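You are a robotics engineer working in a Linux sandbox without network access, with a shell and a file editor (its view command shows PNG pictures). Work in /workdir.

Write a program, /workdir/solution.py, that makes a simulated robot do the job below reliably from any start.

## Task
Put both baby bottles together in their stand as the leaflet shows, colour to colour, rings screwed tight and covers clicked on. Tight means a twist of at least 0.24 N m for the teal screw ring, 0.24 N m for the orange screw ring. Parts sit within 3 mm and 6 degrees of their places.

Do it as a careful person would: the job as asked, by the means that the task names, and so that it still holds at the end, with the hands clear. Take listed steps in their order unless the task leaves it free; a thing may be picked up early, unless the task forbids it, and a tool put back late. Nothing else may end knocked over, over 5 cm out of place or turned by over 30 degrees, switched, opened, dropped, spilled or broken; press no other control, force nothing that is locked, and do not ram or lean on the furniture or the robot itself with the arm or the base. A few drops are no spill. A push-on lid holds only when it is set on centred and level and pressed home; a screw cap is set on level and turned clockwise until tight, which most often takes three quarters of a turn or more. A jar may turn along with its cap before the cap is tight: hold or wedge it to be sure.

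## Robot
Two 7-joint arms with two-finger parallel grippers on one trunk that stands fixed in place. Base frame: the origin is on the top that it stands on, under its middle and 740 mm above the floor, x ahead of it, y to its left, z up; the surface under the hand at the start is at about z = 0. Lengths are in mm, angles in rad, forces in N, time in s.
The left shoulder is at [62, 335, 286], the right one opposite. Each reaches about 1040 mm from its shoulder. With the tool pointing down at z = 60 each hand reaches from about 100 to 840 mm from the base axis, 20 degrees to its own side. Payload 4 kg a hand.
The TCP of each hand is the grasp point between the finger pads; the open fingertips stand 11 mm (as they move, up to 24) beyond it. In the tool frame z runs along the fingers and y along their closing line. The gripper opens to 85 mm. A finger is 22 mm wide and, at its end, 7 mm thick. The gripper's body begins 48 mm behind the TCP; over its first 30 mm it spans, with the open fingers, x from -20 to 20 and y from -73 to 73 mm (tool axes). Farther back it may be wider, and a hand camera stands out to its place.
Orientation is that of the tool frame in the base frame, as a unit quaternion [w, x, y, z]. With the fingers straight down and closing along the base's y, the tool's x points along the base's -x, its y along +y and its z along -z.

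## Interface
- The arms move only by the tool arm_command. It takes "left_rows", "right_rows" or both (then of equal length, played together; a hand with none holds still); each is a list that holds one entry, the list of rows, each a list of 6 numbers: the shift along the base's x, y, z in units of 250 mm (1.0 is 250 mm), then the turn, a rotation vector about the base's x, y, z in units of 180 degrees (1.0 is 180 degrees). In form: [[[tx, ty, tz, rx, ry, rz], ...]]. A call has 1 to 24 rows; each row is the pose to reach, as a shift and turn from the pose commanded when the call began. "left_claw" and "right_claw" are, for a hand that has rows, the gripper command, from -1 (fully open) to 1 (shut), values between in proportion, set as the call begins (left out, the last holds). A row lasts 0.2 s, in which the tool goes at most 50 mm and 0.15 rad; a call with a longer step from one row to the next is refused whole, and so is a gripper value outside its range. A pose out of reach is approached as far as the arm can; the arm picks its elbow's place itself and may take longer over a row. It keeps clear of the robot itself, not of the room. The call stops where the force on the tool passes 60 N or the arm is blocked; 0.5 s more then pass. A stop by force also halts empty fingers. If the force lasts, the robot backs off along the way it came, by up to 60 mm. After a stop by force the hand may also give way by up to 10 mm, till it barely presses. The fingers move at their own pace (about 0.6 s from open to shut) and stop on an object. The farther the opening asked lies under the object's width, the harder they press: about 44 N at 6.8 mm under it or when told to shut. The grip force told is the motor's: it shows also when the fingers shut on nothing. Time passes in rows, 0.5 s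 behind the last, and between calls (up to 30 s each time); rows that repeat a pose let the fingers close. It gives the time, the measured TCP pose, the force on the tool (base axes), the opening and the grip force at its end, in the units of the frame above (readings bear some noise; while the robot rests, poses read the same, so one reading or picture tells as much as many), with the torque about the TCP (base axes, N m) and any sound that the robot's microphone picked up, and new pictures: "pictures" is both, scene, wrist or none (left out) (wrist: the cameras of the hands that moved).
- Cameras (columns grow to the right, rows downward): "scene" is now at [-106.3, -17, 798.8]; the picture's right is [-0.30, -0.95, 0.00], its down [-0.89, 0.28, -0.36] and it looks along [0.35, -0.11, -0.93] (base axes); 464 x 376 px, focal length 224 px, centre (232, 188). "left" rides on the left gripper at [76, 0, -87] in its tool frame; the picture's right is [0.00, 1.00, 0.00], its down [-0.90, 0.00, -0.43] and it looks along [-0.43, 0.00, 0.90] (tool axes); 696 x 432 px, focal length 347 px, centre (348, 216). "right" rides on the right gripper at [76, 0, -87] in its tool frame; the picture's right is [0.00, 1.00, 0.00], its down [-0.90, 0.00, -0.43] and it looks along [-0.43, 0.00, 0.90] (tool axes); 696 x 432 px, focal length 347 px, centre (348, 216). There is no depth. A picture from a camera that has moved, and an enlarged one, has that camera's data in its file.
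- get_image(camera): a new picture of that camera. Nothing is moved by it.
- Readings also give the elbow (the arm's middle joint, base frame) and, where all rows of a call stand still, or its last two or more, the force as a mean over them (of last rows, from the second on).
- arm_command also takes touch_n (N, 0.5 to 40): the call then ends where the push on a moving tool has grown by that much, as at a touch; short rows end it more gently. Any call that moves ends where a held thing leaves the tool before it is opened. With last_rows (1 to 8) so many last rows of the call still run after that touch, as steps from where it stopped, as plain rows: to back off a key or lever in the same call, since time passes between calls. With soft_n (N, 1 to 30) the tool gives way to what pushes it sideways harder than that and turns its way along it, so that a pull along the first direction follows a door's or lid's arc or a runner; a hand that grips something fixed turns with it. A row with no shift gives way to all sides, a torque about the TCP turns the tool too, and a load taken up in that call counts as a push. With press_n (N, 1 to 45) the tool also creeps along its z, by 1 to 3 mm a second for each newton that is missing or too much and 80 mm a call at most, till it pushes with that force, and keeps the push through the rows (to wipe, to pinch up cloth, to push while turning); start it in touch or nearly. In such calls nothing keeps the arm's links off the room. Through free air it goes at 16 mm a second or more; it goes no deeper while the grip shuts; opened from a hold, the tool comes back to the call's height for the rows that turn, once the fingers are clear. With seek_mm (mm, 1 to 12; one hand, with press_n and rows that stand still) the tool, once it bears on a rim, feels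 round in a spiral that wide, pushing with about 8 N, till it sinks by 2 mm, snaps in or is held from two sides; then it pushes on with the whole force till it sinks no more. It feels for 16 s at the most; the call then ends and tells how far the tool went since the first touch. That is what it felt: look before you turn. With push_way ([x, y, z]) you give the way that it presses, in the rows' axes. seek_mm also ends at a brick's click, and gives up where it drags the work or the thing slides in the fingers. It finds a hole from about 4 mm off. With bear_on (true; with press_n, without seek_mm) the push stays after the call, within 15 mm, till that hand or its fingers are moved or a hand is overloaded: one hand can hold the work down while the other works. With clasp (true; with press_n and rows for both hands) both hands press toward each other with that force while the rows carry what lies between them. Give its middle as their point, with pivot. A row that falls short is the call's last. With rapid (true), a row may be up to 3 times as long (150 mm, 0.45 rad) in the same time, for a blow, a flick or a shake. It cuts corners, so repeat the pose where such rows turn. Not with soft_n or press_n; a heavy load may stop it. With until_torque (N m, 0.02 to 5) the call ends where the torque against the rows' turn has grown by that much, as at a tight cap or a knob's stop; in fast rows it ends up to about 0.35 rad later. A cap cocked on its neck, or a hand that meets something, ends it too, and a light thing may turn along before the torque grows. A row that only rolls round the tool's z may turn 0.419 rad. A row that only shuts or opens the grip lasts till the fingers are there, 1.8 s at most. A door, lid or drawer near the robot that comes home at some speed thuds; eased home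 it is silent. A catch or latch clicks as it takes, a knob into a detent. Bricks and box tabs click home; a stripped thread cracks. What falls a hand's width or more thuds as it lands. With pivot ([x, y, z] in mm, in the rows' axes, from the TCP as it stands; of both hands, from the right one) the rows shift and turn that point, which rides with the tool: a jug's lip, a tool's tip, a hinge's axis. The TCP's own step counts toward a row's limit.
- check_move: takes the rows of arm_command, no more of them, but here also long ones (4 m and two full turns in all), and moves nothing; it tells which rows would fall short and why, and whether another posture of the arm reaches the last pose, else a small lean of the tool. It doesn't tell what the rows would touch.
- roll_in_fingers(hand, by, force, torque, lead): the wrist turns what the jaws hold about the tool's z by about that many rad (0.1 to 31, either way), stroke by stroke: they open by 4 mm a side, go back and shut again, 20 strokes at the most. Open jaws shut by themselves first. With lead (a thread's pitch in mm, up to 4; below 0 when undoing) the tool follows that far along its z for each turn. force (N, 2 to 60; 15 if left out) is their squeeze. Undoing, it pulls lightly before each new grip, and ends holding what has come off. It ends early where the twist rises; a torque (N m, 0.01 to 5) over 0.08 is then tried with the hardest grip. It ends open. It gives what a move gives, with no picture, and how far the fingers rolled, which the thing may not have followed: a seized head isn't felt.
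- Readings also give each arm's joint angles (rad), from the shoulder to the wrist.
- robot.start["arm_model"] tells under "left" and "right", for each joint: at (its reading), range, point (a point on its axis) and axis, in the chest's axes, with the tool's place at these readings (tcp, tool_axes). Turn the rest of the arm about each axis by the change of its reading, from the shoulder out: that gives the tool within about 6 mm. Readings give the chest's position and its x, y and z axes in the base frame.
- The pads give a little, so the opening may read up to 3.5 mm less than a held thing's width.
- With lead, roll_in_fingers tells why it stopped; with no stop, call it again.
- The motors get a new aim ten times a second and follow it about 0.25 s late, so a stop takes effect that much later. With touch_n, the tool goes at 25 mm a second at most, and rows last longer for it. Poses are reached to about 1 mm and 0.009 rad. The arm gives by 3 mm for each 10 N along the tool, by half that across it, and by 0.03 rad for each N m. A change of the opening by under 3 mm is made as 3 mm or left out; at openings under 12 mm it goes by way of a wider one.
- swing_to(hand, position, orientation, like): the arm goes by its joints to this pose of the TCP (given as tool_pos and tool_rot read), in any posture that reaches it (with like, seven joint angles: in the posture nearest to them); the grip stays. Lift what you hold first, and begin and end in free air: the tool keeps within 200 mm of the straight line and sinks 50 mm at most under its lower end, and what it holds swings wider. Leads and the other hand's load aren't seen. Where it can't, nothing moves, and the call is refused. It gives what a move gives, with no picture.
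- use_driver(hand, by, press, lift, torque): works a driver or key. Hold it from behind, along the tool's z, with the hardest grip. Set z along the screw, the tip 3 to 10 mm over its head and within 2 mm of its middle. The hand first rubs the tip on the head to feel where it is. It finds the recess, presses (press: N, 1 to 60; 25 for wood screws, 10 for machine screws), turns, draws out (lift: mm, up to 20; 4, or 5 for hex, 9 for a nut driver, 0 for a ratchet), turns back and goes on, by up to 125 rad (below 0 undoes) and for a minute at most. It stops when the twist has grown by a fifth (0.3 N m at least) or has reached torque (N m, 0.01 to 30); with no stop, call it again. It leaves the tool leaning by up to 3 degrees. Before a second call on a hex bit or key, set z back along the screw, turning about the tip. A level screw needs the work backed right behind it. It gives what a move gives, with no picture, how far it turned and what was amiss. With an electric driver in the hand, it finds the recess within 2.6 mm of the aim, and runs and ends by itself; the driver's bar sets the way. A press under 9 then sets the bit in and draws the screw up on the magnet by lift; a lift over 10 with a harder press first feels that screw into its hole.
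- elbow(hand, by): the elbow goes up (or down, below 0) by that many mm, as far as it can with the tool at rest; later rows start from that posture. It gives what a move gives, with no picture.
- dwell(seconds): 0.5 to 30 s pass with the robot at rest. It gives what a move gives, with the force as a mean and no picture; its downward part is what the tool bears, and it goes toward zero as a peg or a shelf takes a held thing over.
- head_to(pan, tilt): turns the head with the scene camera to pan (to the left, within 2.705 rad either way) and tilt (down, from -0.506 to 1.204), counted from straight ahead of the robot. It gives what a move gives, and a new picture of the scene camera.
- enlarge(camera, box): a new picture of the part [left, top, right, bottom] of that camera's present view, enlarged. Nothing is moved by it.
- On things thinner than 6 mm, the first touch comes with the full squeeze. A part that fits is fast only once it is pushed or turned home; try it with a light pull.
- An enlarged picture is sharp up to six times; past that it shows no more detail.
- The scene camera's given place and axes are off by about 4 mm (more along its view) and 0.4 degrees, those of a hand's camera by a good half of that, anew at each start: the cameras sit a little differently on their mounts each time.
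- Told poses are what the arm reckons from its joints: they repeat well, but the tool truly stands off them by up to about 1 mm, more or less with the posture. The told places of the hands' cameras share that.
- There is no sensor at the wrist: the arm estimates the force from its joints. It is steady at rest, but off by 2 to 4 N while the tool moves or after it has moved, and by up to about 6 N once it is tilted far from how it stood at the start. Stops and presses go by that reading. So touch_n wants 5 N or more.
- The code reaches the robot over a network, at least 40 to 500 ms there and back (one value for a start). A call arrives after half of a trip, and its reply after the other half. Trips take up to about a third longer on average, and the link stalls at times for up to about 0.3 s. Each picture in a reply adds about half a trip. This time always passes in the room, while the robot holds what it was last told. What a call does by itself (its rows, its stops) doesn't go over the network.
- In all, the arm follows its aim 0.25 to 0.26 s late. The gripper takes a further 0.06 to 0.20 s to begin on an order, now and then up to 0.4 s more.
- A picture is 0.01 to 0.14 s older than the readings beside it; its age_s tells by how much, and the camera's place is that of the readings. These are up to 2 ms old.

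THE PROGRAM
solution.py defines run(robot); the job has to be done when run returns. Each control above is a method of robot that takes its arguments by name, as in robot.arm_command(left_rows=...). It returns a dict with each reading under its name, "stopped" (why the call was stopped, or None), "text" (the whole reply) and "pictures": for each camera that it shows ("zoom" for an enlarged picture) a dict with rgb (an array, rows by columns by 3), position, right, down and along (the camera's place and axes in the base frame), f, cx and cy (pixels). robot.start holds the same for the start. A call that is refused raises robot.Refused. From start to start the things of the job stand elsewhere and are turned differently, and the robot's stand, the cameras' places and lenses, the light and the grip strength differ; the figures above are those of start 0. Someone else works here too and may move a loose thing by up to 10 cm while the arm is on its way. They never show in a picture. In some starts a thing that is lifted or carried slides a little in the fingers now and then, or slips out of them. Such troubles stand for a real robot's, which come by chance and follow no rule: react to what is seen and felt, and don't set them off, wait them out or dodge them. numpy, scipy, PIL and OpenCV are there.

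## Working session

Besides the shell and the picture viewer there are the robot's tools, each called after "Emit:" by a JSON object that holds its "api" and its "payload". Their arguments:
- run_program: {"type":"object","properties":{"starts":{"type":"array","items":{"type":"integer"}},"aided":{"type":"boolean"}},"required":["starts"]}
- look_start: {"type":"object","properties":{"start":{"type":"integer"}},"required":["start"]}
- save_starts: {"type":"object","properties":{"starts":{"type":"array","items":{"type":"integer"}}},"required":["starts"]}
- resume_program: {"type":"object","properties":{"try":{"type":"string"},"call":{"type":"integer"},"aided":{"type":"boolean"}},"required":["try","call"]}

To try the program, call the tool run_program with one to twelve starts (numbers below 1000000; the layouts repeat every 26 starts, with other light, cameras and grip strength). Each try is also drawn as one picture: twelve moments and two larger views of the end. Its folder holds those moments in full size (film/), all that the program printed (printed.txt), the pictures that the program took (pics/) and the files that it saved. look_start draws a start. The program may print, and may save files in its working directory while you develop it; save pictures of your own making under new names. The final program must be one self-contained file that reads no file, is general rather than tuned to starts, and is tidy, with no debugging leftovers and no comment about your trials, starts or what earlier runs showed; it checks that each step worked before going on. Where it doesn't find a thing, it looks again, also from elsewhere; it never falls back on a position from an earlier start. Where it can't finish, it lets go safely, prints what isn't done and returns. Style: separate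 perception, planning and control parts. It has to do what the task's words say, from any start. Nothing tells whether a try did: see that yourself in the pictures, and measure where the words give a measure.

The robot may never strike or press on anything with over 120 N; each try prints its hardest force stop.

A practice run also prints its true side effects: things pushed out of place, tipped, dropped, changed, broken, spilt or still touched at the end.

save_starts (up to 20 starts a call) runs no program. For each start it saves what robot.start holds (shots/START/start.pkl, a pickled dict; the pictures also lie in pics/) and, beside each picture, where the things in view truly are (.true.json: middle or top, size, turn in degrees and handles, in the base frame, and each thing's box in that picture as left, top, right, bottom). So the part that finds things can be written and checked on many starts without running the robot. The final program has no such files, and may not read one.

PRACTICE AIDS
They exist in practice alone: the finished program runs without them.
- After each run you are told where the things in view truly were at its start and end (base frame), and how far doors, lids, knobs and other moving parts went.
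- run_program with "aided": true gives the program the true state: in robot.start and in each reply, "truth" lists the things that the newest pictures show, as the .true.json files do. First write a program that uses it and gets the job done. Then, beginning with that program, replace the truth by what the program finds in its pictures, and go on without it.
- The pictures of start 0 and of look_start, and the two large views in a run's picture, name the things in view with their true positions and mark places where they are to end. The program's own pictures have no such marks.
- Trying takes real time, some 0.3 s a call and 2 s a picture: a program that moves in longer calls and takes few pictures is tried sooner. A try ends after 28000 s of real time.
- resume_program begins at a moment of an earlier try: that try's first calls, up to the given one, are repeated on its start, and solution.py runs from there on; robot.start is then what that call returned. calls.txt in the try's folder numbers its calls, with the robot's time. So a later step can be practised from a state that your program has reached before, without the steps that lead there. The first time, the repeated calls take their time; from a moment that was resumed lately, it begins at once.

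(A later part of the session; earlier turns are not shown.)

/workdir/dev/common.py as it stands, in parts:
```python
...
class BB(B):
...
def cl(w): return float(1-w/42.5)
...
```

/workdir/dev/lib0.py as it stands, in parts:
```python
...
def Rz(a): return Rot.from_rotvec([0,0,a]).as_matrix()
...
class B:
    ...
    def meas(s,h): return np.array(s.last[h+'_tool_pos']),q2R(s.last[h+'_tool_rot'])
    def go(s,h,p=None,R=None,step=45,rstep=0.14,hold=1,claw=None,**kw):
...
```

View /workdir/runs/014_start10/film.png

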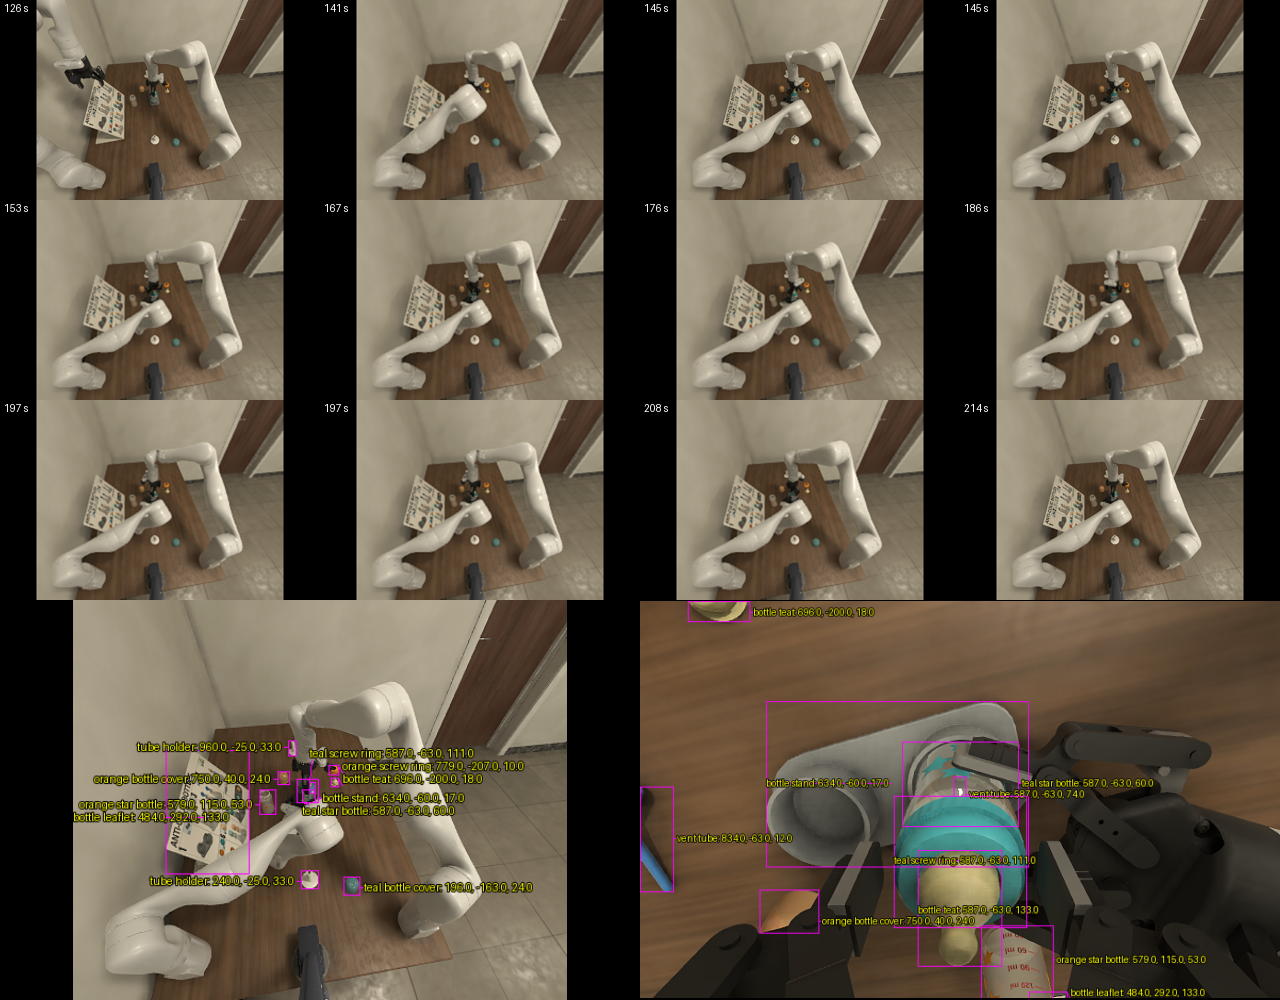

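```bash
cd /workdir; for r in 010 011 012; do echo == $r; cut -c1-230 runs/${r}_start10/printed.txt | tail -42; done
```

```text
== 010
{'name': 'teal screw ring', 'centre': [610.0, -214.0, 10.0], 'size': [53.0, 53.0, 20.0], 'yaw': -101.0, 'tilt': 0, 'foot_top_z': [0.0, 20.0]}
grip t 103.5 p [610.2, -214.2, 20.7] w 52.1 g 34.6 F [0.0, -0.1, 1.7] T [-0.25, -0.05, 0.13] {}
lifted t 106.5 p [609.9, -214.3, 199.3] w 52.1 g 35.1 F [-0.8, -0.8, -0.4] T [-0.12, -0.22, -0.17] {}
above t 111.2 p [585.1, -62.5, 136.9] w 51.5 g 33.7 F [-1.4, -0.2, 1.1] T [-0.07, -0.32, 0.12] {}
STOPPED stopped in row 12 (right hand): the force on the tool changed by as much as was asked; the commanded pose now 
touch t 114.3 p [584.8, -62.7, 119.2] w 51.5 g 33.1 F [-1.0, -0.1, 3.0] T [-0.25, 0.03, 0.21] {}
[6.283, -1.047]
turn -0.70 t 116.0 p [585.7, -62.0, 118.5] w 51.5 g 33.6 F [-2.3, -1.4, 8.6] T [-0.19, -0.14, 0.09] {}
None [('teal star bottle', [585.0, -63.0, 60.0], 74.0), ('teal screw ring', [585.0, -62.0, 116.0], -141.0)]
turn -1.40 t 117.7 p [585.7, -61.9, 118.1] w 51.5 g 33.6 F [-0.4, -1.6, 8.1] T [-0.11, 0.15, -0.05] {}
None [('teal star bottle', [586.0, -62.0, 60.0], 73.0), ('teal screw ring', [586.0, -62.0, 115.0], 178.0)]
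turn -2.11 t 119.5 p [585.6, -61.7, 118.0] w 51.5 g 33.5 F [-1.1, 0.2, 6.0] T [-0.1, -0.11, -0.02] {}
None [('teal star bottle', [586.0, -62.0, 60.0], 71.0), ('teal screw ring', [586.0, -62.0, 115.0], 138.0)]
turn -2.80 t 121.2 p [586.3, -61.4, 117.4] w 51.5 g 34.0 F [-1.9, -0.3, 6.9] T [-0.2, -0.16, -0.13] {}
None [('teal star bottle', [587.0, -62.0, 60.0], 69.0), ('teal screw ring', [587.0, -62.0, 114.0], 98.0)]
turn 2.78 t 123.0 p [586.3, -61.1, 116.9] w 51.5 g 33.6 F [-0.6, 0.1, 8.1] T [-0.2, -0.04, 0.13] {}
None [('teal star bottle', [587.0, -62.0, 60.0], 68.0), ('teal screw ring', [587.0, -62.0, 114.0], 58.0)]
turn 2.08 t 124.7 p [586.7, -61.4, 116.7] w 51.5 g 33.4 F [-1.7, 0.1, 6.6] T [-0.39, -0.14, -0.08] {}
None [('teal star bottle', [587.0, -62.0, 60.0], 68.0), ('teal screw ring', [587.0, -63.0, 113.0], 18.0)]
turn 1.38 t 126.4 p [586.4, -61.5, 116.3] w 51.5 g 33.8 F [-0.9, 1.2, 7.5] T [-0.18, 0.07, 0.22] {}
None [('teal star bottle', [587.0, -63.0, 61.0], 67.0), ('teal screw ring', [586.0, -63.0, 113.0], -22.0)]
turn 0.68 t 128.1 p [586.9, -61.3, 115.9] w 51.5 g 33.8 F [-0.8, 0.9, 8.1] T [-0.13, -0.05, 0.14] {}
None [('teal star bottle', [587.0, -62.0, 60.0], 66.0), ('teal screw ring', [586.0, -62.0, 113.0], -62.0)]
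== 011
SHORT ['clock: 134.1', "right joints allow a turn about the tool's z of: [3.316, -3.84]", 'head pan, tilt: [-0.154, 0.871]', 'hardest press of base, trunk or arm so far: 45 N', 'stops so far: 1']
back -0.20 t 138.7 p [585.1, -62.0, 122.4] w 64.0 g 0.0 F [-0.2, 0.4, 1.1] T [-0.31, -0.03, -0.12] {}
   None [('bottle st', [633.0, -60.0, 17.0], 3.0), ('teal star', [587.0, -63.0, 61.0], 67.0), ('teal scre', [587.0, -63.0, 113.0], -62.0)]
grip -0.20 t 140.6 p [584.9, -62.6, 122.7] w 52.8 g 34.8 F [-0.6, 1.5, 1.0] T [-0.21, -0.01, -0.06] {}
   None [('bottle st', [633.0, -60.0, 17.0], 3.0), ('teal star', [586.0, -64.0, 61.0], 67.0), ('teal scre', [586.0, -64.0, 113.0], -62.0)]
turn -0.95 t 142.4 p [585.6, -61.4, 122.0] w 52.8 g 34.3 F [-0.8, 1.0, 6.4] T [0.04, -0.2, -0.01] {}
   None [('bottle st', [634.0, -60.0, 17.0], 3.0), ('teal star', [587.0, -63.0, 60.0], 60.0), ('teal scre', [587.0, -63.0, 112.0], -105.0)]
turn -1.70 t 144.2 p [586.2, -61.4, 121.7] w 52.8 g 34.5 F [-0.4, 1.6, 6.8] T [-0.2, -0.25, 0.2] {}
   None [('bottle st', [634.0, -60.0, 17.0], 3.0), ('teal star', [586.0, -63.0, 60.0], 59.0), ('teal scre', [586.0, -63.0, 112.0], -149.0)]
turn -2.45 t 146.1 p [586.7, -62.1, 121.4] w 52.8 g 35.0 F [0.6, 1.5, 6.7] T [-0.3, -0.13, 0.06] {}
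   None [('bottle st', [634.0, -60.0, 17.0], 3.0), ('teal star', [586.0, -63.0, 60.0], 58.0), ('teal scre', [586.0, -64.0, 111.0], 169.0)]
turn 3.08 t 148.0 p [587.4, -62.9, 120.9] w 52.8 g 34.7 F [-0.3, 0.7, 7.5] T [-0.52, -0.1, -0.16] {}
   None [('bottle st', [634.0, -60.0, 17.0], 3.0), ('teal star', [586.0, -63.0, 60.0], 54.0), ('teal scre', [586.0, -64.0, 111.0], 126.0)]
turn 2.33 t 149.8 p [586.7, -63.5, 120.8] w 52.8 g 34.9 F [-0.8, 0.7, 6.6] T [-0.34, -0.12, 0.23] {}
   None [('bottle st', [633.0, -60.0, 17.0], 3.0), ('teal star', [586.0, -63.0, 60.0], 22.0), ('teal scre', [586.0, -63.0, 111.0], 82.0)]
turn 1.58 t 151.7 p [586.5, -63.4, 120.7] w 52.8 g 34.3 F [-1.3, -0.7, 9.6] T [-0.05, 0.21, 0.22] {}
   None [('bottle st', [633.0, -60.0, 17.0], 3.0), ('teal star', [587.0, -63.0, 60.0], -20.0), ('teal scre', [587.0, -63.0, 111.0], 40.0)]
turn 0.83 t 153.6 p [586.4, -62.5, 120.4] w 52.8 g 35.1 F [-1.8, 0.4, 7.6] T [-0.34, -0.4, -0.02] {}
   None [('bottle st', [634.0, -60.0, 17.0], 3.0), ('teal star', [587.0, -62.0, 60.0], -62.0), ('teal scre', [587.0, -62.0, 111.0], -3.0)]
SHORT ['clock: 160.2', "right joints allow a turn about the tool's z of: [3.491, -3.84]", 'head pan, tilt: [-0.154, 0.871]', 'hardest press of base, trunk or arm so far: 45 N', 'stops so far: 1']
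back -0.05 t 164.8 p [585.1, -62.3, 114.2] w 64.7 g 0.0 F [-0.3, -0.5, -0.4] T [-0.05, 0.0, -0.05] {}
   None [('bottle st', [634.0, -60.0, 17.0], 3.0), ('teal star', [587.0, -62.0, 61.0], -62.0), ('teal scre', [587.0, -62.0, 111.0], -4.0)]
grip -0.05 t 166.7 p [585.0, -62.3, 115.5] w 52.8 g 34.8 F [-0.4, -0.5, 1.3] T [-0.15, -0.09, -0.06] {}
   None [('bottle st', [634.0, -60.0, 17.0], 3.0), ('teal star', [587.0, -63.0, 60.0], -62.0), ('teal scre', [587.0, -63.0, 111.0], -4.0)]
turn -0.80 t 168.5 p [585.5, -61.4, 115.3] w 52.8 g 35.1 F [0.2, 0.8, 7.4] T [-0.09, -0.05, -0.03] {}
   None [('bottle st', [634.0, -60.0, 17.0], 3.0), ('teal star', [587.0, -63.0, 60.0], -104.0), ('teal scre', [587.0, -63.0, 111.0], -47.0)]
turn -1.55 t 170.3 p [585.6, -61.6, 115.3] w 52.8 g 34.1 F [-0.7, 2.3, 4.9] T [-0.16, -0.29, -0.01] {}
   None [('bottle st', [634.0, -60.0, 17.0], 3.0), ('teal star', [586.0, -64.0, 61.0], -144.0), ('teal scre', [586.0, -64.0, 111.0], -89.0)]
turn -2.30 t 172.3 p [586.2, -61.7, 114.8] w 52.8 g 35.0 F [-1.3, -0.1, 8.9] T [-0.1, 0.02, 0.02] {}
   None [('bottle st', [634.0, -60.0, 17.0], 3.0), ('teal star', [585.0, -64.0, 60.0], -171.0), ('teal scre', [585.0, -63.0, 110.0], -132.0)]
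turn -3.05 t 174.1 p [587.0, -62.0, 114.3] w 52.8 g 34.9 F [0.2, 0.4, 7.0] T [-0.25, -0.15, 0.16] {}
   None [('bottle st', [634.0, -60.0, 17.0], 3.0), ('teal star', [586.0, -63.0, 60.0], 173.0), ('teal scre', [586.0, -63.0, 110.0], -175.0)]
turn 2.48 t 176.0 p [586.8, -62.5, 114.3] w 52.8 g 34.5 F [0.1, -0.4, 6.5] T [-0.06, -0.2, -0.15] {}
   None [('bottle st', [634.0, -60.0, 17.0], 3.0), ('teal star', [586.0, -62.0, 60.0], 133.0), ('teal scre', [586.0, -62.0, 110.0], 142.0)]
turn 1.73 t 178.1 p [587.1, -62.5, 114.3] w 52.8 g 34.6 F [-0.3, 1.7, 6.4] T [-0.42, -0.01, -0.07] {}
   None [('bottle st', [634.0, -60.0, 17.0], 3.0), ('teal star', [587.0, -62.0, 60.0], 90.0), ('teal scre', [587.0, -62.0, 110.0], 99.0)]
turn 0.99 t 179.9 p [586.6, -61.9, 114.2] w 52.8 g 35.4 F [-1.6, -0.5, 9.7] T [-0.09, -0.29, -0.07] {}
   None [('bottle st', [634.0, -60.0, 17.0], 3.0), ('teal star', [587.0, -62.0, 60.0], 47.0), ('teal scre', [587.0, -62.0, 110.0], 56.0)]
== 012
left_elbow: [78.1, 320.9, 706.0]
right_tool_pos: [589.4, -61.7, 107.4]
right_tool_rot: [-0.006, 0.985, -0.174, 0.01]
right_ft_force: [-9.3, -4.3, 41.4]
right_torque: [-0.54, -0.14, 0.28]
right_width: 52.1
right_grip_force: 34.2
right_joint angles: [0.445, 0.836, -0.045, 1.241, 0.04, 1.044, -0.846]
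right_elbow: [344.1, -200.9, 567.8]
right joints allow a turn about the tool's z of: [2.793, -4.538]
chest position: [-0.2, 0.0, 285.9]
chest axes: [[1.0, 0.0, 0.0008], [0.0, 1.0, -0.0001], [-0.0008, 0.0001, 1.0]]
head pan, tilt: [-0.154, 0.871]
hardest press of base, trunk or arm so far: 45 N
stops so far: 1
clock: 245.2
left_tool_pos: [379.9, 249.7, 430.4]
left_tool_rot: [-0.003, -0.001, 1.0, 0.001]
left_ft_force: [0.1, -0.2, 0.4]
left_mean force: [0.08, -0.2, 0.42]
left_torque: [0.06, 0.1, 0.06]
left_width: 85.1
left_grip_force: 0.0
left_joint angles: [0.764, 0.038, 0.555, 1.431, -0.019, 1.686, 2.929]
left_elbow: [78.1, 320.9, 706.0]
right_tool_pos: [590.2, -61.0, 107.4]
right_tool_rot: [-0.004, 0.984, -0.18, 0.012]
right_ft_force: [-6.2, -2.1, 39.8]
right_mean force: [-7.23, -3.33, 39.89]
right_torque: [-0.83, -0.1, 0.01]
right_width: 52.1
right_grip_force: 33.7
right_joint angles: [0.452, 0.838, -0.038, 1.237, 0.044, 1.045, -0.859]
right_elbow: [343.0, -198.2, 567.9]
chest position: [-0.2, 0.0, 285.9]
chest axes: [[1.0, 0.0, 0.0008], [0.0, 1.0, -0.0001], [-0.0008, 0.0001, 1.0]]
head pan, tilt: [-0.154, 0.871]
hardest press of base, trunk or arm so far: 45 N
stops so far: 1
open 2.78 t 248.2 p [590.1, -61.3, 111.3] w 64.0 g 0.1 F [-0.5, 0.5, -0.1] T [-0.28, -0.25, -0.18] {}
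   None [('bottle st', [635.0, -59.0, 17.0], 3.0), ('teal star', [588.0, -61.0, 61.0], -154.0), ('teal scre', [588.0, -61.0, 111.0], -145.0)]
   Tz [-0.18, -0.19, -0.18, -0.18] -0.182
```

```bash
cd /workdir; sed -n 74,92p runs/014_start10/calls.txt; sed -n 74,100p runs/011_start10/calls.txt
cat > dev/body.py <<'E'
def run(robot):
    b=BB(robot); h='right'
    def rep(tag):
        b.cmd[h]=b.meas(h); R=b.cmd[h][1]; r=b.last; T={t['name'][:9]:t for t in b.last.get('truth',[])}
        rel=(T['teal scre']['yaw']-T['teal star']['yaw']+180)%360-180 if 'teal scre' in T and 'teal star' in T else None
        print(tag,'%.2f'%np.arctan2(-R[1,0],-R[0,0]),r['right_tool_pos'],'F',r['right_ft_force'][2],'Tr',r['right_torque'][2],'Tl',r['left_torque'][2],'rel',rel,[(T[k]['centre'][2],T[k]['yaw']) for k in('teal star','teal scre') if k in T],r['stopped'] or '',[l for l in r['text'].split('\n') if not l.startswith(('left','right','chest','head','clock','hardest','stops so'))])
    def turn(a,n,dz=0,**k):
        rows=[[0,0,dz*(i+1)/n/250,0,0,-a*(i+1)/n/np.pi] for i in range(n)]
        b.last=robot.arm_command(right_rows=[rows],pictures='wrist',**k); rep('turn')
    b.go('left',claw=1,hold=4); rep('hold')
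    turn(2.6,18,-1.6)
    for i in range(30): turn(0.08,1,-0.05)
    b.go(h,claw=cl(64),hold=3); rep('open')
E
cat dev/lib0.py dev/kin1.py dev/common.py dev/body.py > solution.py
```

```text
74 127.4 s arm_command
75 129.5 s arm_command
76 131.3 s arm_command
77 140.6 s swing_to
78 141.8 s arm_command
79 143.0 s arm_command
80 145.0 s arm_command
81 147.3 s arm_command
82 148.7 s arm_command
83 153.3 s arm_command
84 157.8 s arm_command
85 159.2 s arm_command
86 161.2 s arm_command
87 166.6 s arm_command
88 168.0 s arm_command
89 169.2 s arm_command
90 170.5 s arm_command
91 171.8 s arm_command
92 173.1 s arm_command
74 127.4 s arm_command
75 129.5 s arm_command
76 134.1 s arm_command
77 138.7 s arm_command
78 140.6 s arm_command
79 142.4 s arm_command
80 144.2 s arm_command
81 146.1 s arm_command
82 148.0 s arm_command
83 149.8 s arm_command
84 151.7 s arm_command
85 153.6 s arm_command
86 155.7 s arm_command
87 160.2 s arm_command
88 164.8 s arm_command
89 166.7 s arm_command
90 168.5 s arm_command
91 170.3 s arm_command
92 172.3 s arm_command
93 174.1 s arm_command
94 176.0 s arm_command
95 178.1 s arm_command
96 179.9 s arm_command
```

Emit:
{"api": "resume_program", "payload": {"try": "runs/014_start10", "call": 86, "aided": true}}

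```text
start 10: the program ran to its end; ended at 196 s after 33 calls; force stops 0; side effects: fb bottle teal is still touched; picture: runs/015_start10/film.png
truly, at the start (base frame, mm): bottle stand middle [633.0, -60.0, 17.0], turned 3.0 degrees; teal star bottle middle [339.0, -102.0, 53.0], turned 89.0 degrees; vent tube middle [433.0, 38.0, 12.0], turned 42.0 degrees; bottle teat middle [696.0, -200.0, 18.0], turned 73.0 degrees; orange star bottle middle [579.0, 115.0, 53.0], turned -22.0 degrees; vent tube middle [834.0, -63.0, 12.0], turned -17.0 degrees; bottle teat middle [493.0, -132.0, 18.0], turned 29.0 degrees; teal screw ring middle [606.0, -221.0, 10.0], turned -96.0 degrees; teal bottle cover middle [196.0, -163.0, 24.0], turned -51.0 degrees; orange screw ring middle [779.0, -207.0, 10.0], turned 11.0 degrees; orange bottle cover middle [750.0, 40.0, 24.0], turned 55.0 degrees; bottle leaflet middle [484.0, 292.0, 133.0], turned 2.0 degrees; tube holder middle [240.0, -25.0, 33.0], turned -90.0 degrees
truly, at the end (base frame, mm): bottle stand middle [634.0, -59.0, 17.0], turned 3.0 degrees; teal star bottle middle [587.0, -63.0, 61.0], turned 51.0 degrees; vent tube middle [587.0, -63.0, 74.0], turned 101.0 degrees; bottle teat middle [696.0, -200.0, 18.0], turned 73.0 degrees; orange star bottle middle [579.0, 115.0, 53.0], turned -22.0 degrees; vent tube middle [834.0, -63.0, 12.0], turned -17.0 degrees; bottle teat middle [586.0, -63.0, 133.0], turned -14.0 degrees; teal screw ring middle [587.0, -63.0, 111.0], turned 86.0 degrees; teal bottle cover middle [196.0, -163.0, 24.0], turned -51.0 degrees; orange screw ring middle [779.0, -207.0, 10.0], turned 11.0 degrees; orange bottle cover middle [750.0, 40.0, 24.0], turned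 55.0 degrees; tube holder middle [240.0, -25.0, 33.0], turned -90.0 degrees; bottle leaflet middle [484.0, 292.0, 133.0], turned 2.0 degrees; tube holder middle [960.0, -25.0, 33.0], turned -90.0 degrees
 rel 59.0 [(61.0, 67.0), (111.0, 126.0)]  []
turn 2.73 [586.1, -61.9, 120.3] F 2.4 Tr 0.42 Tl -0.21 rel 56.0 [(61.0, 67.0), (111.0, 123.0)]  []
turn 2.65 [586.2, -61.9, 120.2] F 2.4 Tr 0.32 Tl -0.08 rel 51.0 [(61.0, 67.0), (111.0, 118.0)]  []
turn 2.58 [586.1, -61.9, 120.2] F 2.7 Tr 0.41 Tl -0.19 rel 47.0 [(61.0, 67.0), (111.0, 114.0)]  []
turn 2.50 [585.8, -61.8, 120.1] F 2.7 Tr 0.54 Tl -0.29 rel 43.0 [(61.0, 67.0), (111.0, 110.0)]  []
turn 2.43 [585.3, -62.0, 120.1] F 2.5 Tr 0.79 Tl -0.52 rel 43.0 [(61.0, 66.0), (111.0, 109.0)]  []
turn 2.34 [585.4, -61.6, 119.7] F 2.5 Tr 0.51 Tl -0.42 rel 41.0 [(61.0, 67.0), (111.0, 108.0)]  []
turn 2.26 [585.6, -61.6, 119.7] F 1.5 Tr 0.4 Tl -0.44 rel 41.0 [(61.0, 67.0), (111.0, 108.0)]  []
turn 2.17 [585.8, -61.8, 119.6] F 0.3 Tr 0.37 Tl 0.18 rel 42.0 [(61.0, 67.0), (111.0, 109.0)]  []
turn 2.10 [586.0, -61.9, 119.6] F 0.7 Tr 0.46 Tl -0.12 rel 41.0 [(61.0, 67.0), (111.0, 108.0)]  []
turn 2.01 [585.9, -61.8, 119.1] F 1.6 Tr 0.46 Tl -0.16 rel 39.0 [(60.0, 67.0), (110.0, 106.0)]  []
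turn 1.95 [585.7, -61.7, 119.2] F 1.4 Tr 0.95 Tl -0.55 rel 38.0 [(60.0, 65.0), (111.0, 103.0)]  []
turn 1.86 [585.5, -61.3, 119.1] F 0.2 Tr 0.8 Tl -0.47 rel 37.0 [(60.0, 61.0), (110.0, 98.0)]  []
turn 1.78 [585.4, -61.0, 119.0] F 1.7 Tr 0.27 Tl -0.08 rel 37.0 [(60.0, 56.0), (110.0, 93.0)]  []
turn 1.70 [585.8, -61.4, 119.4] F 4.3 Tr 0.47 Tl -0.06 rel 36.0 [(61.0, 53.0), (111.0, 89.0)]  []
turn 1.63 [585.7, -62.3, 119.0] F 4.0 Tr 0.9 Tl -0.52 rel 35.0 [(61.0, 51.0), (111.0, 86.0)]  []
turn 1.54 [585.8, -62.2, 118.6] F 4.3 Tr 0.49 Tl -0.34 rel 35.0 [(60.0, 51.0), (111.0, 86.0)]  []
turn 1.45 [585.9, -62.4, 118.6] F 1.5 Tr 0.3 Tl -0.1 rel 36.0 [(61.0, 51.0), (111.0, 87.0)]  []
turn 1.37 [585.6, -61.9, 117.9] F 0.9 Tr 0.16 Tl 0.08 rel 35.0 [(61.0, 52.0), (111.0, 87.0)]  []
turn 1.30 [586.0, -61.8, 117.8] F 0.0 Tr 0.5 Tl -0.3 rel 35.0 [(61.0, 51.0), (111.0, 86.0)]  []
turn 1.23 [585.9, -60.9, 117.8] F 0.2 Tr 0.87 Tl -0.66 rel 35.0 [(61.0, 50.0), (111.0, 85.0)]  []
turn 1.14 [586.1, -62.2, 117.4] F -0.2 Tr 0.73 Tl -0.33 rel 35.0 [(61.0, 50.0), (111.0, 85.0)]  []
turn 1.06 [585.9, -62.3, 117.3] F -0.2 Tr 0.41 Tl -0.09 rel 36.0 [(61.0, 50.0), (111.0, 86.0)]  []
turn 0.97 [585.8, -62.0, 117.3] F -0.7 Tr 0.11 Tl 0.25 rel 35.0 [(61.0, 51.0), (111.0, 86.0)]  []
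turn 0.90 [586.0, -61.9, 117.3] F -1.2 Tr 0.65 Tl -0.21 rel 35.0 [(61.0, 50.0), (111.0, 85.0)]  []
open 0.88 [586.1, -61.8, 117.3] F -0.8 Tr 0.15 Tl 0.32 rel 35.0 [(61.0, 51.0), (111.0, 86.0)]  []
```

```bash
cd /workdir; cut -c1-150 runs/015_start10/printed.txt | head -12
```

```text
hold -0.40 [585.1, -61.5, 122.2] F -0.7 Tr -0.15 Tl 0.32 rel -130.0 [(61.0, 68.0), (113.0, -62.0)]  []
turn -3.01 [587.1, -62.4, 120.8] F 0.4 Tr 0.0 Tl 0.29 rel 81.0 [(61.0, 68.0), (111.0, 149.0)]  []
turn -3.09 [587.1, -62.6, 120.8] F 0.1 Tr 0.13 Tl 0.33 rel 76.0 [(61.0, 68.0), (111.0, 144.0)]  []
turn 3.12 [587.3, -62.3, 120.7] F -0.2 Tr 0.19 Tl 0.1 rel 72.0 [(61.0, 68.0), (111.0, 140.0)]  []
turn 3.04 [587.5, -62.7, 120.7] F 0.3 Tr 0.24 Tl 0.1 rel 68.0 [(61.0, 68.0), (111.0, 136.0)]  []
turn 2.97 [586.7, -62.0, 120.6] F 0.2 Tr 0.12 Tl 0.15 rel 66.0 [(61.0, 68.0), (111.0, 134.0)]  []
turn 2.89 [586.1, -61.8, 120.5] F 0.7 Tr 0.15 Tl 0.1 rel 64.0 [(61.0, 67.0), (111.0, 131.0)]  []
turn 2.81 [586.4, -61.8, 120.4] F -0.4 Tr 0.26 Tl 0.07 rel 59.0 [(61.0, 67.0), (111.0, 126.0)]  []
turn 2.73 [586.1, -61.9, 120.3] F 2.4 Tr 0.42 Tl -0.21 rel 56.0 [(61.0, 67.0), (111.0, 123.0)]  []
turn 2.65 [586.2, -61.9, 120.2] F 2.4 Tr 0.32 Tl -0.08 rel 51.0 [(61.0, 67.0), (111.0, 118.0)]  []
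turn 2.58 [586.1, -61.9, 120.2] F 2.7 Tr 0.41 Tl -0.19 rel 47.0 [(61.0, 67.0), (111.0, 114.0)]  []
turn 2.50 [585.8, -61.8, 120.1] F 2.7 Tr 0.54 Tl -0.29 rel 43.0 [(61.0, 67.0), (111.0, 110.0)]  []
```

```bash
cd /workdir
cat > dev/body.py <<'E'
def run(robot):
    b=BB(robot); h='right'
    def rep(tag):
        b.cmd[h]=b.meas(h); R=b.cmd[h][1]; r=b.last; T={t['name'][:9]:t for t in b.last.get('truth',[])}
        rel=(T['teal scre']['yaw']-T['teal star']['yaw']+180)%360-180 if 'teal scre' in T and 'teal star' in T else None
        print(tag,'%.2f'%np.arctan2(-R[1,0],-R[0,0]),r['right_tool_pos'],'F',r['right_ft_force'],'Tr',r['right_torque'][2],'rel',rel,[(T[k]['centre'],T[k]['yaw']) for k in('teal star','bottle st') if k in T],(r['stopped'] or '')[:90],[l for l in r['text'].split('\n') if not l.startswith(('left','right','chest','head','clock','hardest','stops so'))])
    def turn(a,n,dz=0,**k):
        rows=[[0,0,dz*(i+1)/n/250,0,0,-a*(i+1)/n/np.pi] for i in range(n)]
        b.last=robot.arm_command(right_rows=[rows],pictures='wrist',**k); rep('turn')
    b.go(h,claw=cl(64),hold=3); rep('open')
    for k in range(2):
        p,R=b.meas(h); b.cmd[h]=(p,R)
        b.go(h,[586,-62.5,133],Rz(1.7)@R,rstep=0.149); rep('back')
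    b.go(h,[586,-62.5,130.5],hold=3); rep('back')
    b.go(h,claw=1,hold=4); rep('grip')
    turn(0,6,press_n=20)
    for i in range(4): turn(0.3,3,press_n=20)
    turn(0,4,press_n=30)
    for i in range(4): turn(0.3,3,press_n=30)
    turn(0,4,press_n=42)
    for i in range(8): turn(0.3,3,press_n=42)
    b.go(h,claw=cl(64),hold=3); rep('open')
E
cat dev/lib0.py dev/kin1.py dev/common.py dev/body.py > solution.py
```

```text
(no output)
```

Emit:
{"api": "resume_program", "payload": {"try": "runs/011_start10", "call": 84, "aided": true}}

```text
start 10: the program ran to its end; ended at 193 s after 25 calls; force stops 1, the hardest at 60 N; side effects: none; picture: runs/016_start10/film.png
truly, at the start (base frame, mm): bottle stand middle [633.0, -60.0, 17.0], turned 3.0 degrees; teal star bottle middle [339.0, -102.0, 53.0], turned 89.0 degrees; vent tube middle [433.0, 38.0, 12.0], turned 42.0 degrees; bottle teat middle [696.0, -200.0, 18.0], turned 73.0 degrees; orange star bottle middle [579.0, 115.0, 53.0], turned -22.0 degrees; vent tube middle [834.0, -63.0, 12.0], turned -17.0 degrees; bottle teat middle [493.0, -132.0, 18.0], turned 29.0 degrees; teal screw ring middle [606.0, -221.0, 10.0], turned -96.0 degrees; teal bottle cover middle [196.0, -163.0, 24.0], turned -51.0 degrees; orange screw ring middle [779.0, -207.0, 10.0], turned 11.0 degrees; orange bottle cover middle [750.0, 40.0, 24.0], turned 55.0 degrees; bottle leaflet middle [484.0, 292.0, 133.0], turned 2.0 degrees; tube holder middle [240.0, -25.0, 33.0], turned -90.0 degrees
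truly, at the end (base frame, mm): bottle stand middle [635.0, -59.0, 17.0], turned 2.0 degrees; teal star bottle middle [587.0, -61.0, 61.0], turned 122.0 degrees; vent tube middle [587.0, -60.0, 74.0], turned 174.0 degrees; bottle teat middle [696.0, -200.0, 18.0], turned 73.0 degrees; orange star bottle middle [579.0, 115.0, 53.0], turned -22.0 degrees; vent tube middle [834.0, -63.0, 12.0], turned -17.0 degrees; bottle teat middle [588.0, -60.0, 133.0], turned 61.0 degrees; teal screw ring middle [587.0, -61.0, 111.0], turned 131.0 degrees; teal bottle cover middle [196.0, -163.0, 24.0], turned -51.0 degrees; orange screw ring middle [779.0, -207.0, 10.0], turned 11.0 degrees; orange bottle cover middle [750.0, 40.0, 24.0], turned 55.0 degrees; bottle leaflet middle [484.0, 292.0, 133.0], turned 2.0 degrees; tube holder middle [240.0, -25.0, 33.0], turned -90.0 degrees; tube holder middle [960.0, -25.0, 33.0], turned -90.0 degrees
, 21.1] Tr 0.09 rel 13.0 [([587.0, -62.0, 60.0], -24.0), ([634.0, -60.0, 17.0], 3.0)]  []
turn -2.50 [586.7, -60.2, 128.6] F [-5.7, 0.0, 20.0] Tr 0.09 rel 8.0 [([587.0, -61.0, 60.0], -37.0), ([634.0, -60.0, 17.0], 3.0)]  []
turn -2.50 [587.0, -60.1, 128.6] F [-8.0, -1.7, 28.8] Tr 0.01 rel 9.0 [([587.0, -61.0, 60.0], -38.0), ([634.0, -60.0, 17.0], 3.0)]  []
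turn -2.79 [587.2, -60.2, 128.7] F [-7.3, -1.9, 31.0] Tr 0.21 rel 9.0 [([587.0, -61.0, 60.0], -54.0), ([634.0, -60.0, 17.0], 3.0)]  []
turn -3.09 [587.5, -60.4, 128.7] F [-7.5, -1.4, 27.8] Tr 0.18 rel 9.0 [([587.0, -61.0, 60.0], -71.0), ([634.0, -60.0, 17.0], 3.0)]  []
turn 2.89 [587.5, -60.3, 128.5] F [-8.8, -2.8, 30.0] Tr 0.16 rel 9.0 [([587.0, -61.0, 60.0], -88.0), ([634.0, -60.0, 17.0], 3.0)]  []
turn 2.58 [587.8, -60.6, 128.4] F [-9.2, -1.6, 31.5] Tr 0.01 rel 8.0 [([587.0, -61.0, 60.0], -104.0), ([634.0, -60.0, 17.0], 3.0)]  []
turn 2.58 [588.2, -60.5, 128.3] F [-10.2, -4.8, 40.5] Tr -0.13 rel 9.0 [([587.0, -61.0, 60.0], -105.0), ([634.0, -60.0, 17.0], 3.0)]  []
turn 2.29 [587.8, -60.8, 128.2] F [-10.7, -4.3, 36.9] Tr 0.11 rel 9.0 [([587.0, -61.0, 60.0], -121.0), ([634.0, -60.0, 17.0], 3.0)]  []
turn 2.00 [587.8, -60.8, 128.3] F [-8.5, -4.3, 26.1] Tr 0.3 rel 8.0 [([587.0, -61.0, 60.0], -137.0), ([634.0, -59.0, 17.0], 3.0)]  []
turn 1.72 [588.1, -60.3, 128.8] F [-1.3, 0.2, 2.6] Tr -0.03 rel 9.0 [([587.0, -60.0, 60.0], -154.0), ([634.0, -59.0, 17.0], 3.0)] stopped in row 3 (right hand): the force on the tool passed its limit at 60 N (the reading ['stopped in row 3 (right hand): the force on the tool passed its limit at 60 N (the readings are from after the stop); the commanded pose is now the measured one']
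turn 1.43 [588.2, -60.4, 128.6] F [-10.4, -5.0, 26.0] Tr 0.19 rel 9.0 [([587.0, -60.0, 60.0], -170.0), ([634.0, -59.0, 17.0], 3.0)]  []
turn 1.13 [588.4, -59.9, 129.0] F [-14.7, -6.9, 45.5] Tr 0.33 rel 9.0 [([588.0, -60.0, 60.0], 173.0), ([634.0, -59.0, 17.0], 3.0)]  []
turn 0.84 [588.3, -59.4, 129.0] F [-12.3, -7.0, 40.5] Tr 0.45 rel 9.0 [([588.0, -60.0, 60.0], 156.0), ([634.0, -59.0, 17.0], 3.0)]  []
turn 0.53 [589.8, -59.1, 129.0] F [-12.3, -5.7, 43.6] Tr 0.19 rel 8.0 [([589.0, -60.0, 61.0], 139.0), ([635.0, -59.0, 17.0], 3.0)]  []
turn 0.23 [589.4, -59.5, 129.2] F [-11.6, -4.5, 40.0] Tr 0.25 rel 9.0 [([588.0, -60.0, 61.0], 122.0), ([635.0, -59.0, 17.0], 3.0)]  []
open 0.23 [589.0, -60.3, 129.9] F [-0.2, 1.1, -0.5] Tr 0.01 rel 9.0 [([587.0, -61.0, 61.0], 122.0), ([635.0, -59.0, 17.0], 2.0)]  []
```

```bash
cd /workdir; cut -c1-170 runs/016_start10/printed.txt | head -14
```

```text
open 1.58 [586.6, -63.7, 120.8] F [-0.2, 0.6, -0.4] Tr 0.15 rel 59.0 [([587.0, -63.0, 61.0], -20.0), ([634.0, -60.0, 17.0], 3.0)]  []
SHORT ['clock: 157.2', "right joints allow a turn about the tool's z of: [3.316, -4.014]", 'head pan, tilt: [-0.154, 0.871]', 'hardest press of base, trunk or arm so far:
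back -3.00 [584.6, -60.9, 126.9] F [-0.4, 1.2, -0.1] Tr 0.06 rel 59.0 [([587.0, -63.0, 61.0], -20.0), ([634.0, -60.0, 17.0], 3.0)]  []
back -1.30 [585.6, -62.9, 133.2] F [-0.6, 0.3, -0.2] Tr -0.12 rel 59.0 [([587.0, -63.0, 61.0], -20.0), ([634.0, -60.0, 17.0], 3.0)]  []
back -1.31 [586.2, -62.9, 131.0] F [-0.9, 0.1, 0.9] Tr 0.05 rel 59.0 [([587.0, -63.0, 61.0], -20.0), ([634.0, -60.0, 17.0], 3.0)]  []
grip -1.31 [586.1, -62.9, 131.1] F [-0.9, 0.0, 1.1] Tr 0.08 rel 60.0 [([586.0, -64.0, 61.0], -20.0), ([634.0, -60.0, 17.0], 3.0)]  []
turn -1.31 [586.9, -62.0, 129.5] F [-2.6, -1.0, 13.1] Tr 0.06 rel 60.0 [([587.0, -63.0, 60.0], -20.0), ([634.0, -60.0, 17.0], 3.0)]  []
turn -1.60 [587.2, -61.2, 129.1] F [-4.7, -1.6, 16.5] Tr -0.1 rel 46.0 [([587.0, -62.0, 60.0], -23.0), ([634.0, -60.0, 17.0], 3.0)]  []
turn -1.90 [587.2, -61.1, 128.7] F [-5.0, -1.0, 19.0] Tr 0.04 rel 29.0 [([587.0, -62.0, 60.0], -23.0), ([634.0, -60.0, 17.0], 3.0)]  []
turn -2.20 [587.0, -60.9, 128.3] F [-4.7, -1.3, 21.1] Tr 0.09 rel 13.0 [([587.0, -62.0, 60.0], -24.0), ([634.0, -60.0, 17.0], 3.0)]  []
turn -2.50 [586.7, -60.2, 128.6] F [-5.7, 0.0, 20.0] Tr 0.09 rel 8.0 [([587.0, -61.0, 60.0], -37.0), ([634.0, -60.0, 17.0], 3.0)]  []
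turn -2.50 [587.0, -60.1, 128.6] F [-8.0, -1.7, 28.8] Tr 0.01 rel 9.0 [([587.0, -61.0, 60.0], -38.0), ([634.0, -60.0, 17.0], 3.0)]  []
turn -2.79 [587.2, -60.2, 128.7] F [-7.3, -1.9, 31.0] Tr 0.21 rel 9.0 [([587.0, -61.0, 60.0], -54.0), ([634.0, -60.0, 17.0], 3.0)]  []
turn -3.09 [587.5, -60.4, 128.7] F [-7.5, -1.4, 27.8] Tr 0.18 rel 9.0 [([587.0, -61.0, 60.0], -71.0), ([634.0, -60.0, 17.0], 3.0)]  []
```

```bash
cd /workdir
cat > dev/body.py <<'E'
def run(robot):
    b=BB(robot); h='right'
    def rep(tag):
        b.cmd[h]=b.meas(h); R=b.cmd[h][1]; r=b.last; T={t['name'][:9]:t for t in b.last.get('truth',[])}
        rel=(T['teal scre']['yaw']-T['teal star']['yaw']+180)%360-180 if 'teal scre' in T and 'teal star' in T else None
        print(tag,'%.2f'%np.arctan2(-R[1,0],-R[0,0]),r['right_tool_pos'][2],r['right_ft_force'],'Tr',r['right_torque'],'Tl',r['left_torque'],'rel',rel,[T[k]['yaw'] for k in('teal star',) if k in T],(r['stopped'] or '')[:90],[l for l in r['text'].split('\n') if not l.startswith(('left','right','chest','head','clock','hardest','stops so'))])
    def turn(a,n,dz=0,**k):
        rows=[[0,0,dz*(i+1)/n/250,0,0,-a*(i+1)/n/np.pi] for i in range(n)]
        b.last=robot.arm_command(right_rows=[rows],pictures='wrist',**k); rep('turn')
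    b.go('left',claw=1,hold=4); rep('hold')
    turn(2.6,18,press_n=15)
    for i in range(18): turn(0.1,1,press_n=15)
    for i in range(20): turn(-0.1,1,press_n=3)
    b.go(h,claw=cl(64),hold=3); rep('open')
E
cat dev/lib0.py dev/kin1.py dev/common.py dev/body.py > solution.py
```

```text
(no output)
```

Emit:
{"api": "resume_program", "payload": {"try": "runs/014_start10", "call": 86, "aided": true}}

```text
start 10: the program ran to its end; ended at 203 s after 41 calls; force stops 0; side effects: fb bottle teal is still touched; picture: runs/017_start10/film.png
truly, at the start (base frame, mm): bottle stand middle [633.0, -60.0, 17.0], turned 3.0 degrees; teal star bottle middle [339.0, -102.0, 53.0], turned 89.0 degrees; vent tube middle [433.0, 38.0, 12.0], turned 42.0 degrees; bottle teat middle [696.0, -200.0, 18.0], turned 73.0 degrees; orange star bottle middle [579.0, 115.0, 53.0], turned -22.0 degrees; vent tube middle [834.0, -63.0, 12.0], turned -17.0 degrees; bottle teat middle [493.0, -132.0, 18.0], turned 29.0 degrees; teal screw ring middle [606.0, -221.0, 10.0], turned -96.0 degrees; teal bottle cover middle [196.0, -163.0, 24.0], turned -51.0 degrees; orange screw ring middle [779.0, -207.0, 10.0], turned 11.0 degrees; orange bottle cover middle [750.0, 40.0, 24.0], turned 55.0 degrees; bottle leaflet middle [484.0, 292.0, 133.0], turned 2.0 degrees; tube holder middle [240.0, -25.0, 33.0], turned -90.0 degrees
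truly, at the end (base frame, mm): bottle stand middle [634.0, -60.0, 17.0], turned 3.0 degrees; teal star bottle middle [586.0, -62.0, 61.0], turned 75.0 degrees; vent tube middle [586.0, -62.0, 74.0], turned 127.0 degrees; bottle teat middle [696.0, -200.0, 18.0], turned 73.0 degrees; orange star bottle middle [579.0, 115.0, 53.0], turned -22.0 degrees; vent tube middle [834.0, -63.0, 12.0], turned -17.0 degrees; bottle teat middle [586.0, -62.0, 133.0], turned 14.0 degrees; teal screw ring middle [586.0, -62.0, 111.0], turned 103.0 degrees; teal bottle cover middle [196.0, -163.0, 24.0], turned -51.0 degrees; orange screw ring middle [779.0, -207.0, 10.0], turned 11.0 degrees; orange bottle cover middle [750.0, 40.0, 24.0], turned 55.0 degrees; tube holder middle [240.0, -25.0, 33.0], turned -90.0 degrees; bottle leaflet middle [484.0, 292.0, 133.0], turned 2.0 degrees; tube holder middle [960.0, -25.0, 33.0], turned -90.0 degrees
7.0]  []
turn 1.80 111.8 [-2.1, -5.1, 13.0] Tr [-0.37, 0.09, 0.77] Tl [0.11, 0.44, -0.36] rel 27.0 [67.0]  []
turn 1.71 111.6 [-3.5, -5.8, 14.5] Tr [-0.28, 0.19, 0.72] Tl [0.13, 0.13, -0.62] rel 26.0 [65.0]  []
turn 1.60 111.4 [-3.7, -4.3, 12.5] Tr [-0.17, -0.05, 0.67] Tl [0.11, 0.27, -0.49] rel 25.0 [64.0]  []
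turn 1.50 111.5 [-4.7, -3.6, 12.5] Tr [-0.16, -0.06, 0.45] Tl [0.17, 0.32, -0.22] rel 25.0 [64.0]  []
turn 1.56 111.5 [-2.2, -0.2, 7.9] Tr [-0.35, 0.02, -0.52] Tl [0.29, 0.01, 0.83] rel 25.0 [66.0]  []
turn 1.67 111.6 [-1.4, 0.7, 6.5] Tr [-0.05, -0.06, -0.38] Tl [0.29, 0.0, 0.83] rel 26.0 [65.0]  []
turn 1.77 111.6 [-1.6, 1.8, 3.6] Tr [0.1, -0.18, -0.42] Tl [0.4, 0.22, 0.86] rel 25.0 [66.0]  []
turn 1.87 111.7 [-1.6, 2.0, 3.0] Tr [0.07, -0.08, -0.45] Tl [0.23, 0.12, 0.6] rel 26.0 [71.0]  []
turn 1.95 111.7 [-1.8, 3.4, 2.2] Tr [-0.32, 0.01, -0.85] Tl [0.35, 0.1, 1.1] rel 26.0 [73.0]  []
turn 2.06 111.5 [-0.6, 2.2, 3.2] Tr [-0.2, -0.09, -0.87] Tl [0.37, 0.16, 1.08] rel 26.0 [76.0]  []
turn 2.16 111.4 [0.1, 1.5, 2.7] Tr [-0.33, -0.04, -0.46] Tl [0.35, 0.14, 0.98] rel 27.0 [75.0]  []
turn 2.27 111.6 [-1.6, 1.7, 2.8] Tr [-0.27, -0.03, -0.27] Tl [0.32, 0.13, 0.65] rel 26.0 [75.0]  []
turn 2.36 111.6 [-2.6, 2.5, 2.6] Tr [-0.15, -0.28, -0.8] Tl [0.41, 0.23, 0.96] rel 26.0 [76.0]  []
turn 2.46 111.6 [-3.9, 3.0, 3.9] Tr [-0.41, -0.25, -0.82] Tl [0.36, 0.4, 0.96] rel 26.0 [76.0]  []
turn 2.56 111.5 [-2.5, 1.1, 4.5] Tr [-0.23, -0.11, -0.71] Tl [0.21, 0.14, 0.74] rel 27.0 [75.0]  []
turn 2.67 111.5 [0.3, 1.1, 2.7] Tr [-0.43, -0.23, -0.41] Tl [0.29, 0.27, 0.39] rel 27.0 [75.0]  []
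turn 2.76 111.7 [0.0, 1.5, 3.7] Tr [-0.28, -0.17, -0.69] Tl [0.32, 0.03, 0.93] rel 27.0 [76.0]  []
turn 2.85 111.9 [2.3, 1.3, 3.0] Tr [-0.33, -0.03, -0.78] Tl [0.26, -0.07, 1.02] rel 27.0 [76.0]  []
turn 2.96 111.5 [0.5, 2.8, 2.2] Tr [-0.38, -0.19, -0.51] Tl [0.27, 0.18, 0.73] rel 28.0 [75.0]  []
turn 3.07 111.4 [-0.9, 1.3, 4.8] Tr [-0.26, -0.04, -0.32] Tl [0.27, 0.36, 0.49] rel 28.0 [75.0]  []
turn -3.12 111.8 [2.0, 2.8, 3.4] Tr [-0.3, -0.17, -0.74] Tl [0.32, -0.01, 0.9] rel 27.0 [76.0]  []
turn -3.03 111.7 [-0.7, 2.6, 2.8] Tr [-0.05, -0.06, -0.84] Tl [0.23, 0.19, 0.93] rel 28.0 [76.0]  []
turn -2.91 111.5 [-1.5, 1.6, 3.7] Tr [-0.24, -0.16, -0.68] Tl [0.11, 0.05, 0.84] rel 29.0 [75.0]  []
turn -2.81 111.3 [-2.3, 1.2, 4.3] Tr [-0.25, -0.2, -0.32] Tl [0.19, 0.01, 0.92] rel 28.0 [75.0]  []
open -2.81 111.1 [-1.0, -0.1, 1.1] Tr [-0.16, -0.21, 0.2] Tl [0.17, 0.32, 0.24] rel 28.0 [75.0]  []
```

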